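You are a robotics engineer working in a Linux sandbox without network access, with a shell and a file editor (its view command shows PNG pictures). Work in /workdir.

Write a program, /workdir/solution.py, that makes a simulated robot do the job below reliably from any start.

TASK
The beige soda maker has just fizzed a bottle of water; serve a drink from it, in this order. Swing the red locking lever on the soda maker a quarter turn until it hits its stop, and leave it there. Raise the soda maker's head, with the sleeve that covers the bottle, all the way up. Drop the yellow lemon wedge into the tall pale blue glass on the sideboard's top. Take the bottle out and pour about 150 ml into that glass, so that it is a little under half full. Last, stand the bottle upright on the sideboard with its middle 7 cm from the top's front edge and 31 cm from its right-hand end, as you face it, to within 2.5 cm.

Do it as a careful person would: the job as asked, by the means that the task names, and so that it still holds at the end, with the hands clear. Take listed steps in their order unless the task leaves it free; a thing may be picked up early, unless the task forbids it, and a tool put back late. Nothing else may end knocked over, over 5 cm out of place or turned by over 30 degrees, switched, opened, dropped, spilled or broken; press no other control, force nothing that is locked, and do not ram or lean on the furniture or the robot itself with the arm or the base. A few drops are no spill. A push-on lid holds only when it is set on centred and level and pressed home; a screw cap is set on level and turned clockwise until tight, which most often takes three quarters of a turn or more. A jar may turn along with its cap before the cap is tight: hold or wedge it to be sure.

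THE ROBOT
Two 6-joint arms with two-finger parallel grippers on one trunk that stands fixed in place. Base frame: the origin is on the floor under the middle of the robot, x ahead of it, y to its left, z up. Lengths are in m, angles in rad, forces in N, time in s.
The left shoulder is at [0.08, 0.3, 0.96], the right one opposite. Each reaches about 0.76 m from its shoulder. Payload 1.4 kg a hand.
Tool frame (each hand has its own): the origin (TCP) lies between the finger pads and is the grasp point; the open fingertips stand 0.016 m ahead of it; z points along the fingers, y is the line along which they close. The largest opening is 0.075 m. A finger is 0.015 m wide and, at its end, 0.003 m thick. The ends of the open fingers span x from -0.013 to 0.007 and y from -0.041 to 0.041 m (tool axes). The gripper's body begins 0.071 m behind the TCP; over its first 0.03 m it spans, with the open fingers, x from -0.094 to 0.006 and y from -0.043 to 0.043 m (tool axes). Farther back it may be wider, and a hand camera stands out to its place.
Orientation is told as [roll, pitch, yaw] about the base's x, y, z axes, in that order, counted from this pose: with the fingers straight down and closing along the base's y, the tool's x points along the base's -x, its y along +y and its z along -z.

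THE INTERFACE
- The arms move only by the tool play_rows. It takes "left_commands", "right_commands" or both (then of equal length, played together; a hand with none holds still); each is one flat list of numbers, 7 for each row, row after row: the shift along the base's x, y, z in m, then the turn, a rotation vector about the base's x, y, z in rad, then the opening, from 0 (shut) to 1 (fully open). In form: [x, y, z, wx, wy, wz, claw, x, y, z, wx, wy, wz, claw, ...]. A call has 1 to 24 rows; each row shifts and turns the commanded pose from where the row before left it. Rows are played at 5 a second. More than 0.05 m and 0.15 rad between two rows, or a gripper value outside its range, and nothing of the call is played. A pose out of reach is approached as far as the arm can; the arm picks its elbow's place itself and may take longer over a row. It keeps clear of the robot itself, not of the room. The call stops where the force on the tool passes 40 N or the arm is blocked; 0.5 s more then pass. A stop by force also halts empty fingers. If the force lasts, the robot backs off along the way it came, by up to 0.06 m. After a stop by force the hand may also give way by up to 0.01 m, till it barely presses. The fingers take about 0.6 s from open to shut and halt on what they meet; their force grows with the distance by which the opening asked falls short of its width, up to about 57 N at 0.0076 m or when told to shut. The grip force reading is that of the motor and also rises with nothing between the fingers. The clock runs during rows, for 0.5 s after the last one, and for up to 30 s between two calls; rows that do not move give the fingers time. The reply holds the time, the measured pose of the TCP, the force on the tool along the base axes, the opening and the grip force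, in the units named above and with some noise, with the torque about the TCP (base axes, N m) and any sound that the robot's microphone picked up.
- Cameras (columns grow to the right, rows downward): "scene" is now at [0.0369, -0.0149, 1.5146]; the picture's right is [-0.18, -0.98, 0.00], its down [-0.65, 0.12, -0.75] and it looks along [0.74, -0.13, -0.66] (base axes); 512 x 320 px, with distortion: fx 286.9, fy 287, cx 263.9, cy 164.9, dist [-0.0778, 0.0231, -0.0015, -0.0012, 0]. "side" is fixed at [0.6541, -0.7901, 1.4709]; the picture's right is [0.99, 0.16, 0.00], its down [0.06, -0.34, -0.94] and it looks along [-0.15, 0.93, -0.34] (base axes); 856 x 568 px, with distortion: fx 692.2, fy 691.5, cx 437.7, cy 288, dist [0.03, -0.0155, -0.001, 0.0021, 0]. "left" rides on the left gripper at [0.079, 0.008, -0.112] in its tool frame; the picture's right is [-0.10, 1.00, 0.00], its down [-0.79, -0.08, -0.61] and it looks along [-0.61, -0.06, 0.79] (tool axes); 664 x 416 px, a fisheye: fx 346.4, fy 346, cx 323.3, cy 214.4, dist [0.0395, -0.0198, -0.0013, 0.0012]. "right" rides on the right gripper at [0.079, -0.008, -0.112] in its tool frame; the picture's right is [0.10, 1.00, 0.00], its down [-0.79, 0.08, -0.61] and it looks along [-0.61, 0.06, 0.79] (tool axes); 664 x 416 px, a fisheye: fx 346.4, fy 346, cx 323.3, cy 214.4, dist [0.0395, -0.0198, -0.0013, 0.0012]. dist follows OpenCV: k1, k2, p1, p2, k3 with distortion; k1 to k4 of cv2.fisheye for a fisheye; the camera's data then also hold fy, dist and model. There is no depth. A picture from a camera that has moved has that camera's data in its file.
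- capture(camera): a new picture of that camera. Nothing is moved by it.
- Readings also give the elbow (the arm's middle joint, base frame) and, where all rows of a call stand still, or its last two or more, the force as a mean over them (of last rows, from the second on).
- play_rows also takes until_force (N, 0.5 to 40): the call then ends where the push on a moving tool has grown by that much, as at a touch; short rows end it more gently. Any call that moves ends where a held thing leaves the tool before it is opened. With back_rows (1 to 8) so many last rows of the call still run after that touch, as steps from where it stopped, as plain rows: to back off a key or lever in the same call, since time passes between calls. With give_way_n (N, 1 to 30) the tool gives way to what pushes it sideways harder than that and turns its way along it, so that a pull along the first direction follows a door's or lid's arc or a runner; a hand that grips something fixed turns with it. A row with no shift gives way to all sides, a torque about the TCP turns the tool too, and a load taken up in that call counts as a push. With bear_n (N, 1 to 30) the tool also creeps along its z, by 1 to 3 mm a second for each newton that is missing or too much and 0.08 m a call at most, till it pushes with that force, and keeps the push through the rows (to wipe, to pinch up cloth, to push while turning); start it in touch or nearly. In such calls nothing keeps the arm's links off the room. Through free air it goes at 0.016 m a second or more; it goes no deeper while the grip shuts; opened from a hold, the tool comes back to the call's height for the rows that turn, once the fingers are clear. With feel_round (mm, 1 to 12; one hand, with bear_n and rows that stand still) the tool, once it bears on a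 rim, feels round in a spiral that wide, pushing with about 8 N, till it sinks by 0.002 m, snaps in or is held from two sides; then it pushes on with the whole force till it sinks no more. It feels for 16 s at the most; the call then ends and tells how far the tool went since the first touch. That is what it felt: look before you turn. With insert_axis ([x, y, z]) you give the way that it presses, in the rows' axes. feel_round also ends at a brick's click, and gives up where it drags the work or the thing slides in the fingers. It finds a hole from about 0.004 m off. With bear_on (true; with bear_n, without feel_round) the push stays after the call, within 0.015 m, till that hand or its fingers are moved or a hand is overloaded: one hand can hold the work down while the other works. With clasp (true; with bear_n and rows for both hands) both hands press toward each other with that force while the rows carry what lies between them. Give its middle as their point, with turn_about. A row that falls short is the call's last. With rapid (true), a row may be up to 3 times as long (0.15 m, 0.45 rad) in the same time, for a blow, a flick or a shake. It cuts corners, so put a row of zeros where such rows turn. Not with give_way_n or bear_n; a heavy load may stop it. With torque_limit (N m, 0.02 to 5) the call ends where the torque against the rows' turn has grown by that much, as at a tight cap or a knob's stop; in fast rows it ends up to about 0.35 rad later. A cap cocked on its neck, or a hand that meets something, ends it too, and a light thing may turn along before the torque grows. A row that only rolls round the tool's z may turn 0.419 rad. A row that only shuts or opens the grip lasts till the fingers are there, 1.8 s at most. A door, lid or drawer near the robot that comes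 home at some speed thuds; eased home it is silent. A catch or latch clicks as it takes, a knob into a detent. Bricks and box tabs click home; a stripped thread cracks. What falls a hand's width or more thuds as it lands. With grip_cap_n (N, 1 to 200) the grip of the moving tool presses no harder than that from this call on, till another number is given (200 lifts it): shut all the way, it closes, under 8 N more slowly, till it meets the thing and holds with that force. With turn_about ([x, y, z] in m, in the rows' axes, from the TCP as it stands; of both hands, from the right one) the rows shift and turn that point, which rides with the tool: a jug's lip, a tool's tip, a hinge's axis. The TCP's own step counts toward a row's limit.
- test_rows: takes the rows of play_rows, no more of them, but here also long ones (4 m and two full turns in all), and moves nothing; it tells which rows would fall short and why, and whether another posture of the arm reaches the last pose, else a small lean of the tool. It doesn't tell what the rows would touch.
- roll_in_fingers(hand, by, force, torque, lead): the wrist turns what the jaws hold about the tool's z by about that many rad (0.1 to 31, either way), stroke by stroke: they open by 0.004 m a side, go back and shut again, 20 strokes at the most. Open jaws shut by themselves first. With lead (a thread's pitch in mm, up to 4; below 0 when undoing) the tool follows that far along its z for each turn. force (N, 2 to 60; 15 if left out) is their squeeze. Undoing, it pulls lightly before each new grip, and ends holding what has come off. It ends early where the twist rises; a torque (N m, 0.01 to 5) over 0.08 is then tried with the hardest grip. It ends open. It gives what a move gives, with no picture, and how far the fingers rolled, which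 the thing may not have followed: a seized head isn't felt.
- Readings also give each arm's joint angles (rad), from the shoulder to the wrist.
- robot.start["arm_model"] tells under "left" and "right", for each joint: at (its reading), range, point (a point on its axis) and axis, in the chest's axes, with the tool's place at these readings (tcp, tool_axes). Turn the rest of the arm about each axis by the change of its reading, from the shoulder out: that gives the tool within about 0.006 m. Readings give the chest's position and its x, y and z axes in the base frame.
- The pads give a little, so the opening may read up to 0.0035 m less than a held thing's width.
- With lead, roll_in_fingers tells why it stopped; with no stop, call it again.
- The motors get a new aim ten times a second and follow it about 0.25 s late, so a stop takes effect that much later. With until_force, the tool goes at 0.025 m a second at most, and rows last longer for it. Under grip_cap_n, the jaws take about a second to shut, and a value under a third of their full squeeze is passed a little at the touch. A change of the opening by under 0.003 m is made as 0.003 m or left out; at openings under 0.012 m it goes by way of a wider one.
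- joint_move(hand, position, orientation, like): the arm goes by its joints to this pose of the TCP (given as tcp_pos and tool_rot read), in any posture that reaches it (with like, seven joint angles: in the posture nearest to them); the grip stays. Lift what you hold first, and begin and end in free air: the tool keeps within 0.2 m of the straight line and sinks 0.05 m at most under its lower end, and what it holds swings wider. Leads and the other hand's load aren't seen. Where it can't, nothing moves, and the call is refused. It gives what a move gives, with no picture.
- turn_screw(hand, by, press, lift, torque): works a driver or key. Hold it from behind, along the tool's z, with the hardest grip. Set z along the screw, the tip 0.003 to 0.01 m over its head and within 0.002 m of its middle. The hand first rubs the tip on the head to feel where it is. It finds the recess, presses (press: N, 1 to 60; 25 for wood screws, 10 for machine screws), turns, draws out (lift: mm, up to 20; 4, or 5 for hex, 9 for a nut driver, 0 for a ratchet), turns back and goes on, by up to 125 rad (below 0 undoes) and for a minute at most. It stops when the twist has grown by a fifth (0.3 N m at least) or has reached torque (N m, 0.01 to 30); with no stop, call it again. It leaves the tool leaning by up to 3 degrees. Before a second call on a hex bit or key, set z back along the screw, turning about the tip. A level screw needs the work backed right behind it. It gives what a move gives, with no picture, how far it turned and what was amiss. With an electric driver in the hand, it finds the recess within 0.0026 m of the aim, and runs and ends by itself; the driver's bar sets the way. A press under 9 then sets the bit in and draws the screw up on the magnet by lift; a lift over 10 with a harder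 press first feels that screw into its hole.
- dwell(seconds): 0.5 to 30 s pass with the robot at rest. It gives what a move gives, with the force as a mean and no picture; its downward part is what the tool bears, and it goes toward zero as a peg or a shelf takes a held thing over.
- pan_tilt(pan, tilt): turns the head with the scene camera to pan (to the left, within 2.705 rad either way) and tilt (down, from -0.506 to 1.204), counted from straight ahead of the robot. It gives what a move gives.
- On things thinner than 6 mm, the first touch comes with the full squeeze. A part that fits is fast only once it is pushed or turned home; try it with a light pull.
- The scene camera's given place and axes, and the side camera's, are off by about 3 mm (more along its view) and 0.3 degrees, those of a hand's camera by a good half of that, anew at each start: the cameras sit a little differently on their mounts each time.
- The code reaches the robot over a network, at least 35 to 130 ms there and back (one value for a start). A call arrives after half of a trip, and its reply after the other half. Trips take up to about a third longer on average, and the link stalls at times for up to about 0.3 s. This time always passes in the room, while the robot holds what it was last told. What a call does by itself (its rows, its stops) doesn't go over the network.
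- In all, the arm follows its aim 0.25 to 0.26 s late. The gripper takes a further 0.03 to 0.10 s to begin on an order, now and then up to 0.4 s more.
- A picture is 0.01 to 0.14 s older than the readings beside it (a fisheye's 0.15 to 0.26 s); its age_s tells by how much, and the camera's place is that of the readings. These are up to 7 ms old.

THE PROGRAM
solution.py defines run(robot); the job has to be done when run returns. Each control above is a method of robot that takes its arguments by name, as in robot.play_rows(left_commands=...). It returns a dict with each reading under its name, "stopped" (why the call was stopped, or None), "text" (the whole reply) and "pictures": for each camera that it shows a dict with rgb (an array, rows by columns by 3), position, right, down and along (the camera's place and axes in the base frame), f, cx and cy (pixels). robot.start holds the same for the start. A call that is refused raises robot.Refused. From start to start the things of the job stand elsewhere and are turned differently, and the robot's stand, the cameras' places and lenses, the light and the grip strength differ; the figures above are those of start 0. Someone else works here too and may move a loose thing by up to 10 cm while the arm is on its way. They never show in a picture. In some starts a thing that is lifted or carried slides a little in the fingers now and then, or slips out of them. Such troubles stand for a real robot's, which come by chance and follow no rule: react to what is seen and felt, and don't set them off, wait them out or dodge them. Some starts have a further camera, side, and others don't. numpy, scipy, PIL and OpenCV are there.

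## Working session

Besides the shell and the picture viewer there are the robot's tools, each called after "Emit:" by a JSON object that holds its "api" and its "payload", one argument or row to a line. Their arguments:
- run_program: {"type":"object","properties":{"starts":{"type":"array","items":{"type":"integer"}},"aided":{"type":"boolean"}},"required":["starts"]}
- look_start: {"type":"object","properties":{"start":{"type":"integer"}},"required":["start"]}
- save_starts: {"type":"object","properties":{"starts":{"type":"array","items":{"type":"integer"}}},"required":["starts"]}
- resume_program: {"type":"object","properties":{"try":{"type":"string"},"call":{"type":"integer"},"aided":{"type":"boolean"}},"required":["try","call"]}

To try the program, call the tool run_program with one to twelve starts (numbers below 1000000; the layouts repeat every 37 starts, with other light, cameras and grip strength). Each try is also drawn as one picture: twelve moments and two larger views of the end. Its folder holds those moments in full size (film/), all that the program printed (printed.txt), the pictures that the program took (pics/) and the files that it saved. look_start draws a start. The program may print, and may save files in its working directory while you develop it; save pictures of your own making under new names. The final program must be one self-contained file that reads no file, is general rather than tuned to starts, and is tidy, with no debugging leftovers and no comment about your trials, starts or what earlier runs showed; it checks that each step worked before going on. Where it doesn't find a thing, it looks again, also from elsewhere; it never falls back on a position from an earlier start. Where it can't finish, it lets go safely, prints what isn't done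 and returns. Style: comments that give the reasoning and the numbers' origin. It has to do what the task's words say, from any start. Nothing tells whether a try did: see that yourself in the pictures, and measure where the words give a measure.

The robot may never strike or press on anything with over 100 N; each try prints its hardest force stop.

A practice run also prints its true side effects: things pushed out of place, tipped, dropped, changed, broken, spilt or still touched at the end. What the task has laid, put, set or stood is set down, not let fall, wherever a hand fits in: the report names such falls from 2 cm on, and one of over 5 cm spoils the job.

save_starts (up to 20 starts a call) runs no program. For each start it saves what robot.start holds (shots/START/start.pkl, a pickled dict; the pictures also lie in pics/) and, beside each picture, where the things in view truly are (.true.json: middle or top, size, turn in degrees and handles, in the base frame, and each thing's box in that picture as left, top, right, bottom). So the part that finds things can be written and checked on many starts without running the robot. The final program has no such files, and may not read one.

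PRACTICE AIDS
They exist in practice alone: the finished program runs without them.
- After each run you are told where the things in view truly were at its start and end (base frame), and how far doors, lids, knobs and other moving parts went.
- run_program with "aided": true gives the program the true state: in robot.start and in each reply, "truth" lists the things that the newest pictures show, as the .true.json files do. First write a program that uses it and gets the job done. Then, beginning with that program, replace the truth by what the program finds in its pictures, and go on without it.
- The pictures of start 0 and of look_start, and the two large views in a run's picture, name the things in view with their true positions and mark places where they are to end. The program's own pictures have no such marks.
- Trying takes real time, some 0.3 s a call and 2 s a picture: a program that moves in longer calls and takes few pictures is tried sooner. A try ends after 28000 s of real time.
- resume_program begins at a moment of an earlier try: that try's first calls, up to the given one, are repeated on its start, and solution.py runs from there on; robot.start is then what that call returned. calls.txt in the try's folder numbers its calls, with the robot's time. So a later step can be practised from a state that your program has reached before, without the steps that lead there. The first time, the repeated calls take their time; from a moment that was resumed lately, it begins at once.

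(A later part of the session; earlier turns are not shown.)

```bash
cd /workdir; cat src/0*.py src/10_geom.py src/20_vision.py
```

```text
import functools
import itertools

import cv2
import numpy as np
from scipy.ndimage import gaussian_filter, maximum_filter
from scipy.spatial import ConvexHull
from scipy.spatial.transform import Rotation


class Trouble(Exception):
    """A step that can't be done or didn't work."""


# ---------------------------------------------------------------- small geometry

UP = np.array([0.0, 0.0, 1.0])
deg = np.radians


def unit(v):
    return v / (np.linalg.norm(v, axis=-1, keepdims=True) + 1e-12)


def turn(v):
    return Rotation.from_rotvec(v).as_matrix()


def turn_of(R):
    return Rotation.from_matrix(R).as_rotvec()


def about(axis, angle):
    """Rotation about the x (0), y (1) or z (2) axis; the angle may be an array."""
    c, s = np.cos(angle), np.sin(angle)
    R = np.zeros(np.shape(angle) + (3, 3))
    i, j = (axis + 1) % 3, (axis + 2) % 3
    R[..., axis, axis], R[..., i, i], R[..., j, j], R[..., j, i], R[..., i, j] = 1, c, c, s, -s
    return R


def heading(angle):
    return np.array([np.cos(angle), np.sin(angle), 0.0])


def level(v):
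    """The level direction that v points in."""
    return unit(v * [1, 1, 0])


def azimuth(v):
    return np.arctan2(v[1], v[0])


def wrap(angle):
    return (angle + np.pi) % (2 * np.pi) - np.pi


FINGERS_DOWN = np.diag([-1.0, 1.0, -1.0])


def aim(yaw, pitch, roll=0.0):
    """Tool axes with the fingers along yaw, pitch above level; at roll 0 the camera hangs below."""
    return about(2, yaw) @ about(1, -np.pi / 2 - pitch) @ FINGERS_DOWN @ about(2, roll)


def between(a, b, step=0.01, angle=0.06):
    """Poses (place, axes) on the straight way from a to b, without a."""
    d, w = b[0] - a[0], turn_of(b[1] @ a[1].T)
    n = max(1, int(np.ceil(max(np.linalg.norm(d) / step, np.linalg.norm(w) / angle))))
    return [(a[0] + d * k / n, turn(w * k / n) @ a[1]) for k in range(1, n + 1)]


def along(poses, step=0.01, angle=0.06):
    return poses[:1] + [p for a, b in zip(poses, poses[1:]) for p in between(a, b, step, angle)]


# ---------------------------------------------------------------- the arms' kinematics and shape
# Lengths and ranges are those of robot.start["arm_model"], without its idle third joint.

SIDE = {"left": 1.0, "right": -1.0}
UPPER_ARM, FOREARM, FOREARM_KINK, WRIST = 0.264, 0.2522, 0.240, 0.0741
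WRIST_TO_TCP = np.array([0.0441, 0.0, 0.1662])
JOINT_LOW = np.array([-2.583, -1.536, 0.035, -1.536, 0.035, -2.059])
JOINT_HIGH = np.array([3.019, 2.059, 3.054, 1.536, 3.107, 2.059])
FULL_GAP = 0.075


def mount(side):
    return np.array([0.06, 0.3 * SIDE[side], 0.96])


def bearing(side, point):
    return azimuth(point - mount(side))


def stance_of(side, poses):
    """Each pose as the arm's swing, the knuckle's reach and height, and the wrist's pitch, yaw and roll."""
    P, R = np.array([p[0] for p in poses]), np.array([p[1] for p in poses])
    W = P - R @ WRIST_TO_TCP - mount(side)
    swing = np.arctan2(W[:, 1], W[:, 0])
    R = about(2, -swing) @ R
    x, z = R[:, :, 0], R[:, :, 2]
    tip = (np.arctan2(z[:, 0], z[:, 2]) + np.pi / 2) % (2 * np.pi) - np.pi / 2
    x0 = np.stack([np.cos(tip), 0 * tip, -np.sin(tip)], 1)
    return np.stack([swing, np.hypot(W[:, 0], W[:, 1]) - WRIST * np.sin(tip), W[:, 2] - WRIST * np.cos(tip), tip,
                     np.arcsin(np.clip(z[:, 1], -1, 1)),
                     np.arctan2((x * np.cross(z, x0)).sum(1), (x * x0).sum(1))], 1)


def poses_of(side, stances):
    swing, r, h, tip, yaw, roll = np.transpose(stances)
    R = about(2, swing) @ about(1, tip) @ about(0, -yaw) @ about(2, roll)
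    r, h = r + WRIST * np.sin(tip), h + WRIST * np.cos(tip)
    return list(zip(mount(side) + np.stack([r * np.cos(swing), r * np.sin(swing), h], 1) + R @ WRIST_TO_TCP, R))


def joints_for(side, poses):
    """Joint angles (elbow up) for each pose, and the spare reach in m (below 0: out of reach)."""
    s, (swing, r, h, tip, yaw, roll) = SIDE[side], stance_of(side, poses).T
    span = np.hypot(r - 0.02, h)
    bend = np.arccos(np.clip((span ** 2 - UPPER_ARM ** 2 - FOREARM ** 2) / (2 * UPPER_ARM * FOREARM), -1, 1))
    lean = np.arctan2(r - 0.02, h) - np.arctan2(FOREARM * np.sin(bend), UPPER_ARM + FOREARM * np.cos(bend))
    Q = np.stack([-s * swing, lean, bend + FOREARM_KINK, tip - lean - bend - FOREARM_KINK,
                  np.pi / 2 + s * yaw, -s * roll], 1)
    # A radian short of a joint's end counts like 0.1 m of reach.
    spare = np.minimum(UPPER_ARM + FOREARM - span, 0.1 * np.minimum(Q - JOINT_LOW, JOINT_HIGH - Q).min(1))
    return Q, spare


def links_at(side, Q):
    """The TCP's places and axes for rows of joint angles, and balls that fill the arm up to the wrist."""
    s, Q = SIDE[side], np.atleast_2d(Q)
    swing = about(2, -s * Q[:, 0])

    def ray_at(angle):
        return (swing @ np.stack([np.sin(angle), 0 * angle, np.cos(angle)], 1)[..., None])[..., 0]

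    tip = Q[:, 1] + Q[:, 2] + Q[:, 3]
    shoulder = mount(side) + 0.02 * swing[:, :, 0]
    elbow = shoulder + UPPER_ARM * ray_at(Q[:, 1])
    knuckle = elbow + FOREARM * ray_at(Q[:, 1] + Q[:, 2] - FOREARM_KINK)
    wrist = knuckle + WRIST * ray_at(tip)
    R = swing @ about(1, tip) @ about(0, -s * (Q[:, 4] - np.pi / 2)) @ about(2, -s * Q[:, 5])
    heel, outward = elbow + 0.06 * ray_at(Q[:, 1] + Q[:, 2] - np.pi / 2), ray_at(tip - np.pi / 2)
    balls = [shoulder + (elbow - shoulder) * t for t in (0.35, 0.55, 0.75, 1.0)]
    balls += [heel + (knuckle - heel) * t for t in np.linspace(0, 1, 7)]
    balls += [(knuckle + wrist) / 2, wrist + 0.045 * outward, wrist + 0.07 * outward]
    return wrist + R @ WRIST_TO_TCP, R, np.stack(balls, 1)


# Radii of those balls, measured in pictures: upper arm, elbow, forearm, wrist and its motor.
LINK_RADII = np.array([0.04] * 3 + [0.055] + [0.04] * 7 + [0.038, 0.04, 0.04])
# Sections of a finger, measured likewise: z, x from, x to, thickness. It is a tapering plate.
FINGER = np.array([[0.016, -0.009, 0.006, 0.003], [-0.012, -0.028, 0.008, 0.007],
                   [-0.055, -0.060, 0.011, 0.024], [-0.080, -0.075, 0.011, 0.024]])


def finger_points(gap, sign, depths=FINGER[:, 0], across=2):
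    cut = [[np.interp(-z, -FINGER[:, 0], FINGER[:, k]) for k in (1, 2, 3)] for z in depths]
    return np.array([[x, sign * y, z] for z, (x0, x1, thick) in zip(depths, cut)
                     for x in np.linspace(x0, x1, across) for y in (gap / 2, gap / 2 + thick)])


def inside_finger(local):
    """How far points of the tool frame lie within the fingers' outline, seen along the line of closing."""
    x, z = local[..., 0], local[..., 2]
    x0, x1 = (np.interp(-z, -FINGER[:, 0], FINGER[:, k]) for k in (1, 2))
    return np.minimum(np.minimum(0.83 * (x - x0), x1 - x), FINGER[0, 0] - z)  # that edge slants by 34 degrees


@functools.lru_cache(None)
def hand_balls(side, gap):
    """Balls (x, y, z, radius in the tool frame) that fill a hand: fingers, body, motor and camera."""
    depths = [0.016, 0.004, -0.012, -0.026, -0.04, -0.055, -0.07]
    balls = [[*p, 0.001] for sign in (1, -1) for p in finger_points(gap, sign, depths, 3)]
    balls += [[x, y, -0.086, 0.016] for x in (-0.079, -0.056, -0.032, -0.009) for y in (-0.028, 0, 0.028)]
    balls += [[-0.044, 0, z, 0.036] for z in (-0.115, -0.145, -0.175)]
    balls += [[x, 0.005 * SIDE[side], -0.122, 0.009] for x in (0.0, 0.017, 0.034, 0.051, 0.068)]
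    return np.array(balls + [[0.086, 0.008 * SIDE[side], -0.12, 0.021]])


# ---------------------------------------------------------------- what is in the way

def block(middle, yaw, half_a, half_b, low, high, corner=0.0):
    """An upright box with rounded upright edges, as a row of numbers."""
    return [middle[0], middle[1], yaw, half_a, half_b, low, high, corner]


def post(middle, radius, low, high):
    return block(middle, 0.0, radius, radius, low, high, radius)


def distance_to(blocks, P):
    """Signed distance from each point to the nearest block."""
    x, y, yaw, half_a, half_b, low, high, corner = np.asarray(blocks).T
    dx, dy = P[..., 0, None] - x, P[..., 1, None] - y
    a = np.abs(dx * np.cos(yaw) + dy * np.sin(yaw)) - half_a + corner
    b = np.abs(dy * np.cos(yaw) - dx * np.sin(yaw)) - half_b + corner
    flat = np.hypot(np.maximum(a, 0), np.maximum(b, 0)) + np.minimum(np.maximum(a, b), 0) - corner
    tall = np.maximum(low - P[..., 2, None], P[..., 2, None] - high)
    return (np.hypot(np.maximum(flat, 0), np.maximum(tall, 0)) + np.minimum(np.maximum(flat, tall), 0)).min(-1)


def gaps_to(blocks, poses, balls):
    """For each pose, the least gap between the blocks and balls that ride with the tool."""
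    centres = np.array([p + balls[:, :3] @ R.T for p, R in poses])
    return (distance_to(blocks, centres) - balls[:, 3]).min(1)


def clearance(side, poses, balls, blocks):
    """The same for the whole arm. Its links count 0.01 m thicker, since no camera checks where they are."""
    links = links_at(side, joints_for(side, poses)[0])[2]
    return np.minimum(gaps_to(blocks, poses, balls), (distance_to(blocks, links) - LINK_RADII - 0.01).min(1))


# ---------------------------------------------------------------- pictures

class View:
    """A picture with its camera. hidden marks pixels that show the robot itself."""

    def __init__(self, camera):
        self.rgb, self.f = camera["rgb"], camera["f"]
        self.eye = np.asarray(camera["position"], float)
        self.axes = np.array([camera["right"], camera["down"], camera["along"]], float)
        self.focal = np.array([self.f, camera.get("fy", self.f)])
        self.centre = np.array([camera["cx"], camera["cy"]])
        self.fisheye = camera.get("model") == "fisheye"
        self.k = np.r_[camera.get("dist", []), np.zeros(5)]
        self.height, self.width = self.rgb.shape[:2]
        self.hidden = np.zeros((self.height, self.width), np.uint8)
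        # Logarithms make the light's strength and cast drop out of all differences.
        # The channels are brightness, red against blue, and green against the two.
        r, g, b = np.moveaxis(np.log(self.rgb.astype(np.float32) + 12), 2, 0)
        self.tones = cv2.GaussianBlur(np.dstack([(r + g + b) / 3, 2 * (r - b), 2 * g - r - b]), (0, 0), 0.7)
        self._edges = None

    def _bend(self, a, b):
        k1, k2, p1, p2, k3 = self.k[:5]
        rr = a * a + b * b
        return (1 + rr * (k1 + rr * (k2 + rr * k3)), 2 * p1 * a * b + p2 * (rr + 2 * a * a),
                p1 * (rr + 2 * b * b) + 2 * p2 * a * b)

    def _swell(self, angle):
        return np.polyval([*self.k[3::-1], 1], angle * angle)

    def pixel(self, P):
        x, y, z = np.moveaxis((np.asarray(P) - self.eye) @ self.axes.T, -1, 0)
        if self.fisheye:
            r = np.hypot(x, y) + 1e-12
            angle = np.minimum(np.arctan2(r, z), 1.6)
            u, v = np.array([x, y]) / r * angle * self._swell(angle)
        else:
            z = np.maximum(z, 0.4 * np.hypot(x, y) + 1e-6)  # the lens model holds only near the picture
            scale, du, dv = self._bend(x / z, y / z)
            u, v = x / z * scale + du, y / z * scale + dv
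        return np.stack([u, v], -1) * self.focal + self.centre

    def ray(self, pixels):
        u, v = np.moveaxis((np.asarray(pixels, float) - self.centre) / self.focal, -1, 0)
        if self.fisheye:
            angle = r = np.hypot(u, v) + 1e-12
            for _ in range(10):
                angle = r / self._swell(angle)
            d = [u / r * np.sin(angle), v / r * np.sin(angle), np.cos(angle)]
        else:
            a, b = u, v
            for _ in range(20):
                scale, du, dv = self._bend(a, b)
                a, b = (u - du) / scale, (v - dv) / scale
            d = [a, b, np.ones_like(a)]
        return unit(np.stack(d, -1) @ self.axes)

    def on_level(self, pixels, z):
        d = self.ray(pixels)
        return self.eye + d * (z - self.eye[2]) / d[..., 2:]

    def correct(self, shift, twist):
        """Move the camera to where it was found to be."""
        self.eye, self.axes = self.eye + shift, self.axes @ twist.T

    def sample(self, pixels, image=None):
        q = np.asarray(pixels, np.float32)
        return cv2.remap(self.tones if image is None else image, q[..., 0], q[..., 1], cv2.INTER_LINEAR,
                         borderMode=cv2.BORDER_REPLICATE)

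    def shows(self, pixels, margin=3):
        u, v = np.moveaxis(np.round(pixels).astype(int), -1, 0)
        inside = (u >= margin) & (u < self.width - margin) & (v >= margin) & (v < self.height - margin)
        return inside & (self.hidden[np.clip(v, 0, self.height - 1), np.clip(u, 0, self.width - 1)] == 0)

    def rim(self, solid):
        """Indices of the corners on a convex solid's outline."""
        d = solid - self.eye
        w = unit(unit(d).mean(0))
        u = unit(np.cross(w, [0.01, 0.02, 1.0]))
        flat = np.stack([d @ u, d @ np.cross(w, u)], 1) / np.maximum(d @ w, 1e-3)[:, None]
        return ConvexHull(flat, qhull_options="QJ").vertices

    def cover(self, solid, grow=0):
        """Mask of the pixels that a convex solid covers."""
        corners = solid[self.rim(solid)]
        loop = np.linspace(corners, np.roll(corners, -1, 0), 8, endpoint=False, axis=1).reshape(-1, 3)
        mask = np.zeros_like(self.hidden)
        cv2.fillPoly(mask, [np.round(self.pixel(loop)).astype(np.int32)], 1)
        return cv2.dilate(mask, np.ones((2 * grow + 1,) * 2, np.uint8))

    def edges(self):
        """Twelve maps, one per direction, of how clear an edge across that direction is (0 to 1)."""
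        if self._edges is None:
            soft = cv2.GaussianBlur(self.tones, (0, 0), 0.8)
            gx, gy = cv2.Sobel(soft, -1, 1, 0) / 8, cv2.Sobel(soft, -1, 0, 1) / 8
            size = [np.linalg.norm(gx * np.float32(np.cos(t)) + gy * np.float32(np.sin(t)), axis=2)
                    for t in np.arange(12) * np.pi / 12]
            lead = [np.maximum(size[k] - 1.5 * size[k - 6], 0) * (self.hidden == 0) for k in range(12)]
            self._edges = np.array([cv2.GaussianBlur(e / (e + 0.03), (0, 0), 1.2) for e in lead])
        return self._edges

    def blobs(self, mask, least):
        """The pixels (u, v) of each patch of the mask, largest first."""
        count, labels, stats, _ = cv2.connectedComponentsWithStats((mask & (self.hidden == 0)).astype(np.uint8))
        order = sorted((k for k in range(1, count) if stats[k, 4] >= least), key=lambda k: -stats[k, 4])
        return [np.argwhere(labels == k)[:, ::-1] for k in order]


# ---------------------------------------------------------------- fitting shapes to a picture's edges
# A shape is a function from a few numbers (place, turn, ...) to named convex solids. Those whose
# name begins with "clear" hide nothing.

def rounded_box(a, b, z, corner=0.0, edge=0.0):
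    """Corners of a box over the ranges a, b, z; corner rounds its upright edges, edge its level ones."""
    steps = [(edge - edge * np.cos(t), edge - edge * np.sin(t)) for t in (deg([0, 45, 90]) if edge else [0])]
    middles = [(a[1] - corner, b[1] - corner), (a[0] + corner, b[1] - corner),
               (a[0] + corner, b[0] + corner), (a[1] - corner, b[0] + corner)]
    return np.array([[ma + (corner - inset) * np.cos(t), mb + (corner - inset) * np.sin(t), level]
                     for rise, inset in steps for level in (z[0] + rise, z[1] - rise)
                     for k, (ma, mb) in enumerate(middles)
                     for t in deg(90 * k + np.linspace(0, 90, 5 if corner else 1))])


def lathe(*profile):
    """Corners of a round solid from (radius, height) pairs."""
    t = np.arange(32) * np.pi / 16
    return np.concatenate([np.stack([r * np.cos(t), r * np.sin(t), z + 0 * t], 1) for r, z in profile])


def behind(solid, eye, P):
    """Which points the solid hides from the eye. It counts 1.5 mm smaller, so as not to hide its own skin."""
    planes = ConvexHull(solid).equations
    near, far = (Q @ planes[:, :3].T + planes[:, 3] + 0.0015 for Q in (eye, P))
    t = near / (near - far + 1e-12)
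    enters, leaves = np.where((near > 0) & (far < 0), t, 0).max(1), np.where((near < 0) & (far > 0), t, 1).min(1)
    return (enters < leaves) & ~((near > 0) & (far > 0)).any(1)


class Outline:
    """Points along the visible outlines of solids, which can be followed as the solids move."""

    def __init__(self, view, solids, spacing):
        self.view, rows, first = view, [], 0
        for k, solid in enumerate(solids.values()):
            i = view.rim(solid)
            j, d = np.roll(i, -1), solid - view.eye
            length = np.linalg.norm(unit(d[j]) - unit(d[i]), axis=1) * view.f
            ends = np.r_[0, np.cumsum(length)]
            s = np.arange(spacing / 2, ends[-1], spacing)
            e = np.searchsorted(ends, s) - 1
            t, far = (s - ends[e]) / length[e], np.linalg.norm(d, axis=1)
            t = t * far[i[e]] / (t * far[i[e]] + (1 - t) * far[j[e]])
            rows.append([i[e] + first, j[e] + first, t, np.full(len(t), k)])
            first += len(solid)
        self.i, self.j, self.t, part = (np.concatenate(column) for column in zip(*rows))
        P = self.points(solids)
        keep = view.shows(view.pixel(P)) & ((P - view.eye) @ view.axes[2] > 0.02)
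        for k, (name, solid) in enumerate(solids.items()):
            if not name.startswith("clear"):
                others = keep & (part != k)
                keep[others] = ~behind(solid, view.eye, P[others])
        self.i, self.j, self.t = self.i[keep], self.j[keep], self.t[keep]
        self.names = np.array(list(solids))[part[keep]]
        self.pixels = view.pixel(P[keep])
        self.tangents = unit(view.pixel(self.points(solids, 1e-3)) - self.pixels)
        self.normals = self.tangents @ [[0, 1], [-1, 0]]

    def points(self, solids, further=0.0):
        V = np.concatenate(list(solids.values()))
        return V[self.i] + (self.t[:, None] + further) * (V[self.j] - V[self.i])

    def slopes(self, shape, x, spread):
        """The points' pixels at x, and how far they move for one spread of each number."""
        at = [self.view.pixel(self.points(shape(x + 0.01 * dx))) for dx in np.vstack([0 * spread, np.diag(spread)])]
        return at[0], 100 * (np.stack(at[1:], 2) - at[0][..., None])

    def steps(self, reach):
        """Along each point's normal: the offsets of the picture's edges, and their clearness (0 to 1)."""
        s = np.arange(-reach - 1, reach + 1.01, 0.5)
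        across = self.pixels[:, None] + s[:, None] * self.normals[:, None]
        tones = np.mean([self.view.sample(across + a * self.tangents[:, None]) for a in (-1.5, 0, 1.5)], 0)
        g = np.linalg.norm(tones[:, 2:] - tones[:, :-2], axis=2)
        a, b, c = g[:, :-2], g[:, 1:-1], g[:, 2:]
        offsets = s[2:-2] + 0.25 * np.clip((c - a) / np.maximum(2 * b - a - c, 1e-6), -1, 1)
        return offsets, np.where((b >= a) & (b > c), b * b / (b * b + 0.04 ** 2), 0)


class Fit:
    """The numbers x found, how well each outline point lies on an edge (0 to 1), and x's uncertainty."""

    def __init__(self, x, hits=np.zeros(0), names=np.zeros(0, str), error=None):
        self.x, self.hits, self.names, self.error = x, hits, names, error
        self.score = float(hits.mean()) if len(hits) else 0.0

    def part(self, name):
        hits = self.hits[np.char.startswith(self.names, name)]
        return float(hits.mean()) if len(hits) >= 4 else 0.0


def settle(view, shape, x, guess, spread, widths=(3.0, 1.8, 1.1), spacing=3.0):
    """Pull the outline onto the edges near it, in ever narrower bands (px); guess +- spread is the prior."""
    for width in widths:
        line = Outline(view, shape(x), spacing)
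        if len(line.pixels) < 10:
            return Fit(x)
        A = np.einsum("ij,ijk->ik", line.normals, line.slopes(shape, x, spread)[1])
        offsets, clearness = line.steps(int(3 * width) + 2)
        z = np.zeros(len(x))
        for _ in range(6):
            pull = clearness * np.exp(-0.5 * ((offsets - (A @ z)[:, None]) / width) ** 2)
            total = pull.sum(1)
            # Neighbouring points err alike, so four of them count as one.
            weight = total / (total + 0.25) / (4 * width ** 2)
            H = A.T @ (A * weight[:, None]) + np.eye(len(x))
            z = np.linalg.solve(H, A.T @ (weight * (pull * offsets).sum(1) / (total + 1e-9)) + (guess - x) / spread)
        x = x + z * spread
    return Fit(x, pull.max(1), line.names, np.sqrt(np.diag(np.linalg.inv(H))) * spread)


def seek(view, shape, guess, spread, reach, scales=(0.94, 1.0, 1.06), rolls=(-0.05, 0.0, 0.05), tries=3):
    """Slide the outline over the picture by up to reach px, then settle it from the best places."""
    line = Outline(view, shape(guess), 6.0)
    if len(line.pixels) < 8:
        return Fit(guess)
    pad = reach + 40
    maps = np.pad(view.edges(), ((0, 0), (pad, pad), (pad, pad)))
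    kinds = np.round(np.arctan2(line.normals[:, 1], line.normals[:, 0]) * 12 / np.pi).astype(int) % 12
    middle, places = line.pixels.mean(0), []
    for scale, roll in itertools.product(scales, rolls):
        q = middle + (line.pixels - middle) @ (scale * about(2, roll)[:2, :2]).T
        cells = np.clip(np.round(q).astype(int), -39, [view.width + 38, view.height + 38]) + pad
        match = sum(maps[k, v - reach:v + reach + 1:2, u - reach:u + reach + 1:2] for k, (u, v) in zip(kinds, cells))
        for v, u in np.argwhere((match == maximum_filter(match, 5)) & (match > 0.8 * match.max())):
            places.append((match[v, u], q + [2 * u - reach, 2 * v - reach]))
    tried, fits = [], [Fit(guess)]
    for _, q in sorted(places, key=lambda place: -place[0]):
        if len(tried) < tries and all(np.abs(q - other).max() > 5 for other in tried):
            tried.append(q)
            x = guess
            for _ in range(2):
                pixels, A = line.slopes(shape, x, spread)
                A, miss = A.reshape(-1, len(x)) / 12, (q - pixels).ravel() / 12
                x = x + spread * np.linalg.solve(A.T @ A + np.eye(len(x)), A.T @ miss + (guess - x) / spread)
            fits.append(settle(view, shape, x, guess, spread))
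    return max(fits, key=lambda fit: fit.score)


def as_seen(solids, eye, x):
    """The solids as they appear if the camera is off by the shift x[:3] and the turn x[3:6]."""
    R = turn(x[3:6])
    return {name: eye + (solid - eye - x[:3]) @ R for name, solid in solids.items()}

cat: 'src/0*.py': No such file or directory
```

```bash
cd /workdir; cat src/25_things.py src/30_arm.py
```

```text
# ---------------------------------------------------------------- the things
# Their sizes were measured in calibrated pictures. Where they stand is always seen anew.

TOP = 0.86  # height of the sideboard's top
# The maker's frame: origin under the nozzle, a toward its back, b to its left, z from the floor.
PIVOT = np.array([0.050, -0.058, 1.185])  # the lever's shaft, at half height of its red flag
HEAD_TRAVEL = 0.135
TAB_UNDERSIDE = 1.1227
BASE_TOP = 0.874
MAKER_BODY = {
    "base": rounded_box((-0.0705, 0.160), (-0.065, 0.065), (TOP, BASE_TOP), 0.04, 0.003),
    "column": rounded_box((0.0594, 0.1557), (-0.0502, 0.0502), (BASE_TOP, 1.30), 0.0285, 0.0065),
    "rail": rounded_box((0.0577, 0.0604), (-0.0113, 0.0113), (1.09, 1.2895))}
MAKER_HEAD = {
    "head": rounded_box((-0.0493, 0.0562), (-0.04, 0.04), (1.1124, 1.1553), 0.025, 0.0095),
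    "tab": rounded_box((-0.0746, -0.0483), (-0.025, 0.025), (TAB_UNDERSIDE, 1.1326), 0.002, 0.002),
    "collar": lathe((0.0233, 1.1042), (0.0233, 1.1134))}
FLAG = rounded_box((-0.0038, 0.0038), (-0.0305, 0.018), (-0.012, 0.012), 0.002, 0.002)
LATCH_TOP, HEAD_UNDERSIDE = 1.168, 1.1124
# The bottle, from its foot up: body, cone and neck.
BOTTLE_R, NECK_R, SHOULDER_H, NECK_H, BOTTLE_H = 0.04, 0.0165, 0.1575, 0.213, 0.23
BOTTLE = {"clear bottle": lathe((BOTTLE_R, 0), (BOTTLE_R, SHOULDER_H), (NECK_R, NECK_H))}
GLASS_R, RIM, GLASS_FLOOR = 0.036, TOP + 0.13, TOP + 0.007
GLASS = {"clear glass": lathe((0.0317, TOP), (GLASS_R, RIM)),
         "clear glass, outer rim": lathe((GLASS_R, RIM - 3e-4), (GLASS_R, RIM)),
         "clear glass, inner rim": lathe((0.0337, RIM - 3e-4), (0.0337, RIM))}
LEMON = rounded_box((-0.021, 0.021), (-0.006, 0.006), (TOP, TOP + 0.014), 0.0055)
LEMON_Z = TOP + 0.007
SLAB, TOP_DEPTH = 0.02, 0.5  # the thickness of the sideboard's top, and from its front edge to the wall


def moved(solids, place):
    return {name: place + solid for name, solid in solids.items()}


def glass_inside(z):
    """The glass's inner radius at that height."""
    return np.interp(z, [GLASS_FLOOR, RIM], [0.0287, 0.0335])


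def glass_holds(z):
    """The ml in the glass with the water at that height: a cone's frustum, less 5 ml for the wedge."""
    r0, r = glass_inside(GLASS_FLOOR), glass_inside(z)
    return 1e6 * np.pi / 3 * (z - GLASS_FLOOR) * (r0 * r0 + r0 * r + r * r) - 5


def tilt_that_leaves(ml):
    """The bottle's tilt at which so much lies under its lip, summed over slices of its inside."""
    z, x = np.arange(0.004, BOTTLE_H, 0.001)[:, None], np.arange(-BOTTLE_R, BOTTLE_R, 0.0005)
    lip = NECK_R - 0.0025
    r = np.interp(z, [SHOULDER_H, NECK_H], [BOTTLE_R - 0.001, lip])
    cells = np.sqrt(np.maximum(r * r - x * x, 0))  # twice this in m, by 1 by 0.5 mm, is this in ml
    tilts = deg(np.arange(100, 39, -1.0))
    return np.interp(ml, [cells[(z - BOTTLE_H) * np.cos(t) < (x - lip) * np.sin(t)].sum() for t in tilts], tilts)


class Frame:
    """Where a thing stands and which way it faces."""

    def __init__(self, x, y, yaw=0.0):
        self.origin, self.yaw = np.array([x, y, 0.0]), yaw

    def place(self, local):
        return self.origin + np.asarray(local) @ about(2, self.yaw).T

    def local(self, point):
        return (np.asarray(point) - self.origin) @ about(2, self.yaw)


class Maker(Frame):
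    def __init__(self, x, y, yaw, lever=0.0, lift=0.0):
        super().__init__(x, y, yaw)
        self.lever, self.lift = lever, lift

    def solids(self, bottle=True):
        parts = {**MAKER_BODY, **moved(MAKER_HEAD, self.lift * UP), "flag": PIVOT + FLAG @ about(2, self.lever).T,
                 **(moved(BOTTLE, BASE_TOP * UP) if bottle else {})}
        return {name: self.place(solid) for name, solid in parts.items()}

    def changed(self, **numbers):
        x, y, _ = self.origin
        return Maker(**{"x": x, "y": y, "yaw": self.yaw, "lever": self.lever, "lift": self.lift, **numbers})

    def body_blocks(self):
        return [block(self.place([0.045, 0, 0]), self.yaw, 0.115, 0.065, TOP, BASE_TOP, 0.04),
                block(self.place([0.107, 0, 0]), self.yaw, 0.05, 0.05, TOP, 1.30, 0.028),
                block(self.place([0.075, -0.055, 0]), self.yaw, 0.032, 0.014, 1.14, 1.153)]  # the lever's bracket

    def head_blocks(self):
        """Head, collar, fizz button, nozzle and, last, the tab."""
        z = self.lift
        return [block(self.place([0.003, 0, 0]), self.yaw, 0.053, 0.04, 1.119 + z, 1.148 + z, 0.025),
                block(self.place([0.003, 0, 0]), self.yaw, 0.048, 0.035, HEAD_UNDERSIDE + z, 1.156 + z, 0.02),
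                post(self.origin, 0.0233, 1.104 + z, 1.12 + z),
                post(self.place([0.005, 0, 0]), 0.022, 1.15 + z, 1.164 + z),
                post(self.origin, 0.003, 0.976 + z, 1.11 + z),
                block(self.place([-0.06, 0, 0]), self.yaw, 0.015, 0.025, TAB_UNDERSIDE + z, 1.133 + z)]

    def lever_blocks(self):
        """The red flag and the steel latch under it."""
        yaw = self.yaw + self.lever
        pivot, left = self.place(PIVOT), heading(yaw + np.pi / 2)
        return [block(pivot - 0.006 * left, yaw, 0.004, 0.0245, 1.173, 1.197),
                block(pivot + 0.017 * left, yaw, 0.005, 0.023, 1.156, LATCH_TOP)]


def bottle_blocks(foot):
    z = foot[2]
    return [post(foot, BOTTLE_R, z, z + 0.172), post(foot, 0.034, z, z + 0.192), post(foot, 0.026, z, z + NECK_H),
            post(foot, NECK_R, z, z + BOTTLE_H)]


# ---------------------------------------------------------------- one arm

# The joints act like springs with dry friction. Both were measured against the robot's readings.
STIFFNESS = np.array([80.0, 80.0, 80.0, 16.0, 10.0, 10.0])       # N m per rad
FRICTION = np.array([3.0, 12.5, 7.0, 6.5, 4.5, 4.5]) / 1000      # rad by which a joint stops short
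STILL = [0.0] * 6


class Arm:
    """Moves one hand. Poses are true ones: the motors' readings, put right by what the camera found."""

    def __init__(self, robot, readings, side):
        self.robot, self.readings, self.side = robot, readings, side
        self.error = np.zeros(6)                         # from the stance as read to the true one
        self.opening = min(1.0, self.gap() / FULL_GAP)
        self.load = np.zeros((0, 4))                     # balls that fill what the hand carries
        self.push_at = np.zeros(3)                       # where the push acts, in the tool frame
        self.heard = ""
        self.start_afresh()

    def start_afresh(self):
        self.told = self.read()                          # the pose that the robot last was told
        self.goal = self.told                            # the pose that it is meant to read
        self.lead = (np.zeros(3), np.eye(3))             # what trim() found it has to be told on top
        self.slack = np.zeros(6)                         # the way each joint last went, -1 to 1
        self.push = np.zeros(3)                          # the force that the hand is meant to exert

    def value(self, name):
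        return self.readings[f"{self.side}_{name}"]

    def gap(self):
        return float(self.value("finger_gap"))

    def read(self):
        R = Rotation.from_euler("xyz", self.value("tool_rot")).as_matrix() @ FINGERS_DOWN
        return np.array(self.value("tcp_pos"), float), R

    def true(self, pose):
        return poses_of(self.side, stance_of(self.side, [pose]) + self.error)[0]

    def pose(self):
        return self.true(self.read())

    def meant(self):
        return self.true(self.goal)

    def as_read(self, poses):
        return poses_of(self.side, stance_of(self.side, poses) - self.error)

    def spare(self, poses):
        """The reach that is left at each pose."""
        return np.minimum(joints_for(self.side, poses)[1], joints_for(self.side, self.as_read(poses))[1])

    def balls(self, gap):
        return np.vstack([hand_balls(self.side, round(gap, 3)), self.load])

    def hide_in(self, view):
        """Mask this arm in a picture from another camera; 0.015 m more covers the readings' error."""
        p, R = self.pose()
        links, balls = links_at(self.side, joints_for(self.side, [(p, R)])[0])[2][0], self.balls(self.gap())
        for centre, radius in zip(np.vstack([links, p + balls[:, :3] @ R.T]), np.r_[LINK_RADII, balls[:, 3]]):
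            depth = (centre - view.eye) @ view.axes[2]
            if depth > 0.1:
                u, v = view.pixel(centre)
                cv2.circle(view.hidden, (int(u), int(v)), int((radius + 0.015) * view.f / depth), 1, -1)

    def rows_for(self, q):
        """Rows that bring the joints to q, against their friction and with the push."""
        P, R, _ = links_at(self.side, q + np.vstack([np.zeros(6), 1e-4 * np.eye(6)]))
        spot = P + R @ self.push_at
        torque = (spot[1:] - spot[0]) @ self.push / 1e-4
        q = q + FRICTION * self.slack + torque / STIFFNESS
        (p,), (R,), _ = links_at(self.side, q)
        rows = []
        for p, R in between(self.told, (p + self.lead[0], self.lead[1] @ R), 0.048, 0.145):
            rows.append([*(p - self.told[0]), *turn_of(R @ self.told[1].T)])
            self.told = (p, R)
        return rows

    def rows_through(self, poses, speed, push=None):
        """Rows through the poses at that speed (m/s), while the push changes to the one given."""
        step, angle = speed / 5, min(0.13, speed * 1.2)
        fine = along([self.goal] + self.as_read(poses), min(step / 5, 0.002), angle / 5)
        # Near full stretch the true hand strays from its readings unless the elbow goes slowly.
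        bend = np.maximum(joints_for(self.side, fine)[0][:, 2] - FOREARM_KINK, 0.25)
        cost = np.cumsum([0] + [max(np.linalg.norm(b[0] - a[0]) / step, np.linalg.norm(turn_of(b[1] @ a[1].T)) / angle,
                                    elbow / 0.11) for a, b, elbow in zip(fine, fine[1:], np.abs(np.diff(np.log(bend))))])
        push = self.push if push is None else np.asarray(push, float)
        count = max(1, int(np.ceil(max(cost[-1], np.linalg.norm(push - self.push) / 4))))  # 4 N fill a row
        picks = [np.abs(cost - c).argmin() for c in np.linspace(0, cost[-1], count + 1)[:-1]] + [-1]
        Q, rows = joints_for(self.side, [fine[k] for k in picks])[0], []
        for before, q, self.push in zip(Q, Q[1:], np.linspace(self.push, push, count + 1)[1:]):
            self.slack = np.clip(self.slack + (q - before) / 0.0015, -1, 1)
            rows += self.rows_for(q)
        self.goal = fine[-1]
        return rows

    def play(self, rows, **options):
        """Play rows of (shift, turn), and collect what was heard."""
        for first in range(0, len(rows), 24):
            flat = [float(v) for row in rows[first:first + 24] for v in (*row, self.opening)]
            reply = self.robot.play_rows(**{f"{self.side}_commands": flat}, **options)
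            self.readings.update(reply)
            self.heard += "".join(line for line in reply["text"].splitlines() if line.startswith("heard"))
            if reply["stopped"] or "out of reach" in reply["text"]:
                self.start_afresh()
                raise Trouble(f"the {self.side} hand was stopped: {reply['stopped'] or 'out of reach'}")

    def follow(self, poses, speed=0.1, rest=0, push=None):
        self.play(self.rows_through(poses, speed, push) + [STILL] * rest)

    def hop(self):
        """Go to the pose last worked out by a joint move, which a sagging load can't stop as it stops rows."""
        p, R = self.told
        angles = Rotation.from_matrix(R @ FINGERS_DOWN).as_euler("xyz")
        try:
            self.readings.update(self.robot.joint_move(hand=self.side, position=p.tolist(), orientation=angles.tolist(),
                                                       like=list(self.value("joint angles"))))
        except self.robot.Refused as refusal:
            raise Trouble(f"the {self.side} arm can't go there: {refusal}") from None
        if self.readings["stopped"]:
            raise Trouble(f"the {self.side} hand was stopped with its load: {self.readings['stopped']}")

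    def carry(self, poses, push=None):
        """Go through the poses with a load, in hops so short that it neither sloshes nor swings wide."""
        for pose in along([self.meant()] + poses, 0.08, 0.45)[1:]:
            self.rows_through([pose], 0.1, push)
            self.hop()

    def miss(self):
        """Shift and turn from where the hand reads to where it is meant to."""
        p, R = self.read()
        return self.goal[0] - p, turn_of(self.goal[1] @ R.T)

    def trim(self, within=0.0015, times=3):
        """In free air, make up what the hand still misses its goal by."""
        for _ in range(times):
            d, w = self.miss()
            if np.linalg.norm(d) < within and np.linalg.norm(w) < 12 * within:
                return
            q, now = joints_for(self.side, [self.goal, self.read()])[0]
            self.slack = np.where(np.abs(q - now) > 0.002, np.sign(q - now), self.slack)
            share = min(0.85, 0.02 / np.linalg.norm(d))
            self.lead = (self.lead[0] + share * d, turn(share * w) @ self.lead[1])
            rows = self.rows_for(q)
            self.hop() if self.push.any() else self.play(rows)

    def set_gap(self, gap, **options):
        self.opening = float(np.clip(gap / FULL_GAP, 0, 1))
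        self.play([STILL] * 3, **options)

    def look(self):
        """A picture from this hand, with its own fingers masked. The hand has to be at rest."""
        reply = self.robot.capture(camera=self.side)
        self.readings.update(reply)
        view, (p, R) = View(reply["pictures"][self.side]), self.read()
        body = rounded_box((-0.094, 0.008), (-0.043, 0.043), (-0.16, -0.066))
        for solid in (finger_points(self.gap(), 1), finger_points(self.gap(), -1), body):
            view.hidden |= view.cover(p + solid @ R.T, 6)
        true_p, true_R = self.pose()
        view.correct(true_p + true_R @ R.T @ (view.eye - p) - view.eye, true_R @ R.T)
        return view

    def learn(self, view, x):
        """Take over that the camera of this view was off by the shift x[:3] and the turn x[3:6]."""
        (p, R), twist = self.pose(), turn(x[3:6])
        found = (view.eye + x[:3] + twist @ (p - view.eye), twist @ R)
        self.error = np.subtract(*stance_of(self.side, [found, self.read()]))
        view.correct(x[:3], twist)


# ---------------------------------------------------------------- choosing how to move

class Plan:
    """One way of doing a move: a hand, its opening, its poses, and a cost for being awkward."""

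    def __init__(self, arm, gap, poses, cost=0.0, **details):
        self.arm, self.gap, self.poses, self.cost = arm, gap, poses, cost
        self.__dict__.update(details)

    def gaps(self, blocks, poses=None):
        return clearance(self.arm.side, poses or self.poses, self.arm.balls(self.gap), blocks)


def best_plan(plans, room, wanted=0.005, least_spare=0.007):
    """The cheapest plan that is in reach and touches nothing, or None.

    room(plan) is its least clearance. A plan costs the more the less of that, and of spare reach, it has."""
    for arm in {plan.arm for plan in plans}:
        own = [plan for plan in plans if plan.arm is arm]
        spare = arm.spare([pose for plan in own for pose in plan.poses])
        for plan, plan.spare in zip(own, np.minimum.reduceat(spare, np.cumsum([0] + [len(p.poses) for p in own[:-1]]))):
            plan.cost += np.exp(-max(plan.spare, 0) / 0.012)
    best = None
    for plan in sorted((plan for plan in plans if plan.spare > least_spare), key=lambda plan: plan.cost):
        if best and plan.cost >= best.cost - 0.01:
            break
        plan.room = room(plan)
        plan.cost += np.exp(-max(plan.room, 0) / wanted)
        if plan.room > 0 and (not best or plan.cost < best.cost):
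            best = plan
    return best


def find_way(arm, start, goal, gap, blocks, costs=lambda poses: 0.0):
    """Poses from start to goal, or None. Where the direct way isn't clear, the arm draws in or rises for it."""
    a, b = stance_of(arm.side, [start, goal])
    plans = []
    for inward, up, share in itertools.product((0, 0.03, 0.06, 0.1, 0.15, 0.22), (0, 0.04, 0.09, 0.16), (0.5, 0.25, 0)):
        if inward or up or share == 0.5:
            vias = [a + (b - a) * t + [0, -inward, up, 0, 0, 0] for t in (share, 1 - share)]
            stances = np.concatenate([[a]] + [np.linspace(c, d, 9)[1:] for c, d in zip([a] + vias, vias + [b])])
            poses = poses_of(arm.side, stances)
            steps = np.linalg.norm(np.diff([p for p, _ in poses], axis=0), axis=1)
            plans.append(Plan(arm, gap, poses, 0.8 * steps.sum() + costs(poses), gone=np.r_[0, np.cumsum(steps)]))

    def room(plan):
        # The ends are given, however tight they are, so that clearance counts for less near them.
        gaps, from_end = plan.gaps(blocks), np.minimum(plan.gone, plan.gone[-1] - plan.gone)
        lack = np.maximum(0.03 - np.where(plan.gone < plan.gone[-1] / 2, gaps[0], gaps[-1]), 0)
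        return (gaps + lack * np.maximum(1 - from_end / 0.08, 0)).min() - 0.008

    best = best_plan(plans, room, 0.015, min(0.004, arm.spare([start])[0] - 0.002))
    return best and best.poses[1:]


def thinned(start, poses, step=0.075, angle=0.42):
    """Few of these poses, the last among them, yet so many that they lie within a hop of each other."""
    kept = [start]
    for pose, after in zip(poses, poses[1:]):
        if len(between(kept[-1], after, step, angle)) > 1:
            kept.append(pose)
    return kept[1:] + poses[-1:]
```

```bash
cd /workdir; cat src/40_finding.py; cat dev/rec.py dev/truth.py
```

```text
# ---------------------------------------------------------------- finding things

HEAD_CAMERA_ERROR = np.repeat([0.003, deg(0.3)], 3)  # as the robot's description gives it
# Outlines that fit score 0.6 to 0.85; laid over something else they score under 0.55.
GOOD_FIT = 0.56


def edge_match(view, solids):
    """How well the solids' outline lies on the picture's edges as it stands (0 to 1)."""
    line = Outline(view, solids, 4.0)
    if len(line.pixels) < 8:
        return 0.0
    kinds = np.round(np.arctan2(line.normals[:, 1], line.normals[:, 0]) * 12 / np.pi).astype(int) % 12
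    u, v = np.round(line.pixels).astype(int).T
    return float(view.edges()[kinds, v, u].mean())


def is_red(view):
    """The flag's pixels. Wood has as much green as lies midway between its red and blue; the flag has far less."""
    return (view.tones[..., 2] < -0.4) & (view.tones[..., 1] > 1.2)


def is_yellow(view):
    """The lemon's pixels: they have far more green than wood has, and less blue."""
    return (view.tones[..., 2] > 0.38) & (view.tones[..., 1] > 1.5)


def find_maker(view):
    """The maker and the camera's error, or None. The red flag tells about where it is, the outline the rest."""
    guesses = []
    for blob in view.blobs(is_red(view), 10)[:5]:
        flag = view.on_level(blob.mean(0), PIVOT[2])
        if np.hypot(*flag[:2]) < 1.2 and view.ray(blob.mean(0))[2] < 0:
            for yaw in np.arctan2(flag[1], flag[0]) + deg(np.arange(-80, 81, 8)):
                x = np.r_[(flag - about(2, yaw) @ (PIVOT + FLAG.mean(0)))[:2], yaw]
                guesses.append((edge_match(view, Maker(*x).solids()), np.r_[x, np.zeros(6)]))
    fits = [settle(view, lambda x: as_seen(Maker(*x[:3]).solids(), view.eye, x[3:]), guess, guess,
                   np.r_[0.02, 0.02, 0.15, HEAD_CAMERA_ERROR])
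            for _, guess in sorted(guesses, key=lambda guess: -guess[0])[:3]]
    best = max(fits, key=lambda fit: fit.score, default=Fit(None))
    return (Maker(*best.x[:3]), best.x[3:]) if best.score > GOOD_FIT else None


def find_top(view, maker):
    """The top's front right corner, facing as the top does, or None. It lies where the wood's colour ends."""
    def tones_at(frame, a, b, z):
        pixels = view.pixel(frame.place(np.stack(np.broadcast_arrays(a[:, None], b, z), -1)))
        return view.sample(pixels)[..., 1], view.shows(pixels)

    def first_end(tones, seen):
        """Along the first axis: the index at which the wood ends in most columns, and the share of these."""
        wood, both = np.abs(tones - colour) < 0.55, seen[:-4] & seen[4:]
        ends = (wood[:-4] & ~wood[4:] & both).sum(1) / (both.sum(1) + 15)
        near = np.nonzero((ends > 0.6 * ends.max()) & (np.abs(np.arange(len(ends)) - ends.argmax()) < 4))[0]
        return np.average(near, weights=ends[near]) + 2 if len(near) else 0, ends.max()

    tones, seen = tones_at(maker, np.arange(-0.17, -0.08, 0.01), np.arange(-0.15, 0.35, 0.01), TOP)
    if not seen.any():
        return None
    colour, step, fronts = np.median(tones[seen]), 0.003, []
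    # The slab's front face is of the same wood, so that the colour ends at its lower edge.
    for turned in deg(np.arange(-30, 30.1, 1.0)):
        frame = Frame(*maker.origin[:2], maker.yaw + turned)
        k, share = first_end(*tones_at(frame, np.arange(-0.1, -0.5, -step), np.arange(-0.2, 0.6, 0.008), TOP - SLAB))
        fronts.append((share, turned, -0.1 - k * step))
    share, turned, front = np.transpose(fronts)
    weights = np.maximum(share - 0.8 * share.max(), 1e-9)
    frame = Frame(*maker.origin[:2], maker.yaw + np.average(turned, weights=weights))
    front = np.average(front, weights=weights)
    tones, seen = tones_at(frame, front + np.arange(0.03, 0.47, 0.004), np.arange(-0.08, -0.8, -step), TOP)
    k, end_share = first_end(tones.T, seen.T)
    if min(share.max(), end_share) < 0.3:
        return None
    return Frame(*frame.place([front, -0.08 - k * step, 0])[:2], frame.yaw)


def find_glass(view, spots):
    """The glass's foot, sought at these spots, or None. It is bluer than whatever is seen on either side of it."""
    across = np.cross(UP, unit((spots - view.eye) * [1, 1, 0]))
    offsets = GLASS_R * np.array([-1.35, -0.55, 0, 0.55, 1.35])
    heights = TOP + np.arange(0.015, 0.13, 0.015)
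    pixels = view.pixel(spots[:, None, None] + heights[:, None, None] * UP + offsets[:, None] * across[:, None, None])
    warmth = view.sample(pixels.reshape(len(spots), -1, 2))[..., 1].reshape(pixels.shape[:-1])
    step = np.clip(warmth[..., [0, 4]].min(-1) - warmth[..., 1:4].max(-1), -0.2, 0.3)
    bluer = (step * view.shows(pixels).all(-1)).mean(1)
    fits = [Fit(None)]
    while bluer.max() > 0.05 and len(fits) < 4:
        guess = spots[bluer.argmax(), :2]
        bluer[np.linalg.norm(spots[:, :2] - guess, axis=1) < 0.04] = 0
        fits.append(settle(view, lambda x: moved(GLASS, np.r_[x, 0]), guess, guess, np.full(2, 0.02), spacing=2.0))
    best = max(fits, key=lambda fit: fit.score)
    return np.r_[best.x, 0] if best.score > GOOD_FIT else None


def find_lemon(view, may_lie_at):
    """The wedge as it lies on the top, or None: a yellow patch of its size, turned as the patch is drawn out."""
    def patch_of(frame):
        solid = frame.place(LEMON)
        m = cv2.moments(view.pixel(solid[view.rim(solid)]).astype(np.float32))
        return m["m00"], np.array([[m["m10"], m["m01"]], [m["mu20"] - m["mu02"], 2 * m["mu11"]]]) / m["m00"]

    for blob in view.blobs(is_yellow(view), 12):
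        middle, spread = blob.mean(0), np.cov(blob.T)
        spot = view.on_level(middle, LEMON_Z)
        if view.ray(middle)[2] > -0.05 or not may_lie_at(spot):
            continue
        drawn_out = [spread[0, 0] - spread[1, 1], 2 * spread[0, 1]]
        frame = min((Frame(*spot[:2], yaw) for yaw in deg(np.arange(0, 180, 4))),
                    key=lambda frame: np.linalg.norm(patch_of(frame)[1][1] - drawn_out))
        area, (centre, _) = patch_of(frame)
        if 0.45 < len(blob) / area < 2.2:
            return Frame(*(2 * spot - view.on_level(centre, LEMON_Z))[:2], frame.yaw)
    return None
# development only: logs calls and keeps pictures with the truth
import pickle,time,sys,glob,os
import numpy as np
np.set_printoptions(precision=4,suppress=True,linewidth=200)
def key(r): return (round(r.get('time_s',0),1),tuple(r['left_tcp_pos']),tuple(r['right_tcp_pos']))
class Rec:
    def __init__(s,robot):
        s._r=robot;s.t0=time.time();s.start=robot.start;s.Refused=robot.Refused;s.n=0;s.calls=0;s.f=open('log.txt','w');s.last=dict(robot.start);s.tag=''
        s.T={};s.take(robot.start.get('truth',[]));s.raw=open('raw.txt','w');s.snap=None;s.states=open('states.pkl','wb')
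    def take(s,L):
        for t in L:
            if t.get('centre',[0,0,0])[2]<1.45: s.T[t['name']]=t
    def say(s,*a): print(f"[{s.calls} {s.last.get('time_s',0):.0f}s w{time.time()-s.t0:.0f}]",*a,file=s.f,flush=True)
    def restored(s):
        if 'left_tcp_pos' not in s.start: return None
        k=key(s.start);out=None
        for f in sorted(glob.glob('/workdir/runs/*/states.pkl')):
            with open(f,'rb') as h:
                try:
                    while 1:
                        kk,st=pickle.load(h)
                        if -0.1<k[0]-kk[0]<1.5 and np.abs(np.array(kk[1:])-k[1:]).max()<0.0012: out=st
                except Exception: pass
        return out
    def __getattr__(s,name):
        f=getattr(s._r,name)
        def call(**kw):
            r=f(**kw);s.calls+=1;s.last.update(r)
            s.take(r.get('truth',[]))
            if s.snap and 'left_tcp_pos' in r: pickle.dump((key(r),s.snap()),s.states);s.states.flush()
            print(s.calls,name,{k:(len(v)//7 if k.endswith('commands') else v) for k,v in kw.items()},r['text'].replace('\n',' | '),file=s.raw,flush=True)
            extra=[l for l in r['text'].split('\n') if not l.startswith(('left_','right_','chest','head','time_s','left joints','right joints','stops so far','taken'))]
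            if extra and name!='test_rows': s.say('   !!',extra)
            if name=='capture':
                c=kw['camera'];s.n+=1
                pickle.dump({'cam':r['pictures'][c],'read':{k:v for k,v in s.last.items() if k not in('pictures','truth')},'T':dict(s.T),'name':c,'tag':s.tag,'call':s.calls},open(f'cap{s.n:02d}_{c}_{s.tag}.pkl','wb'))
            return r
        return call
import sys;sys.path[:0]=['/workdir','/workdir/dev']
from offs import *
import geo
from mont import mont
np.set_printoptions(precision=3,suppress=True,linewidth=220)
def truth(i):
    s,T=geo.load(i);O,M,yaw=geo.frame(T);m=Maker(O[0],O[1],yaw)
    g=np.array(T['tall glass']['centre'])*[1,1,0] if 'tall glass' in T else None
    l=T.get('lemon wedge');t=T.get('sideboard')
    corner=np.array(t['top'])*[1,1,0]-0.061*heading(yaw)-1.0*heading(yaw+np.pi/2) if t else None
    return s,T,m,g,l,corner
```

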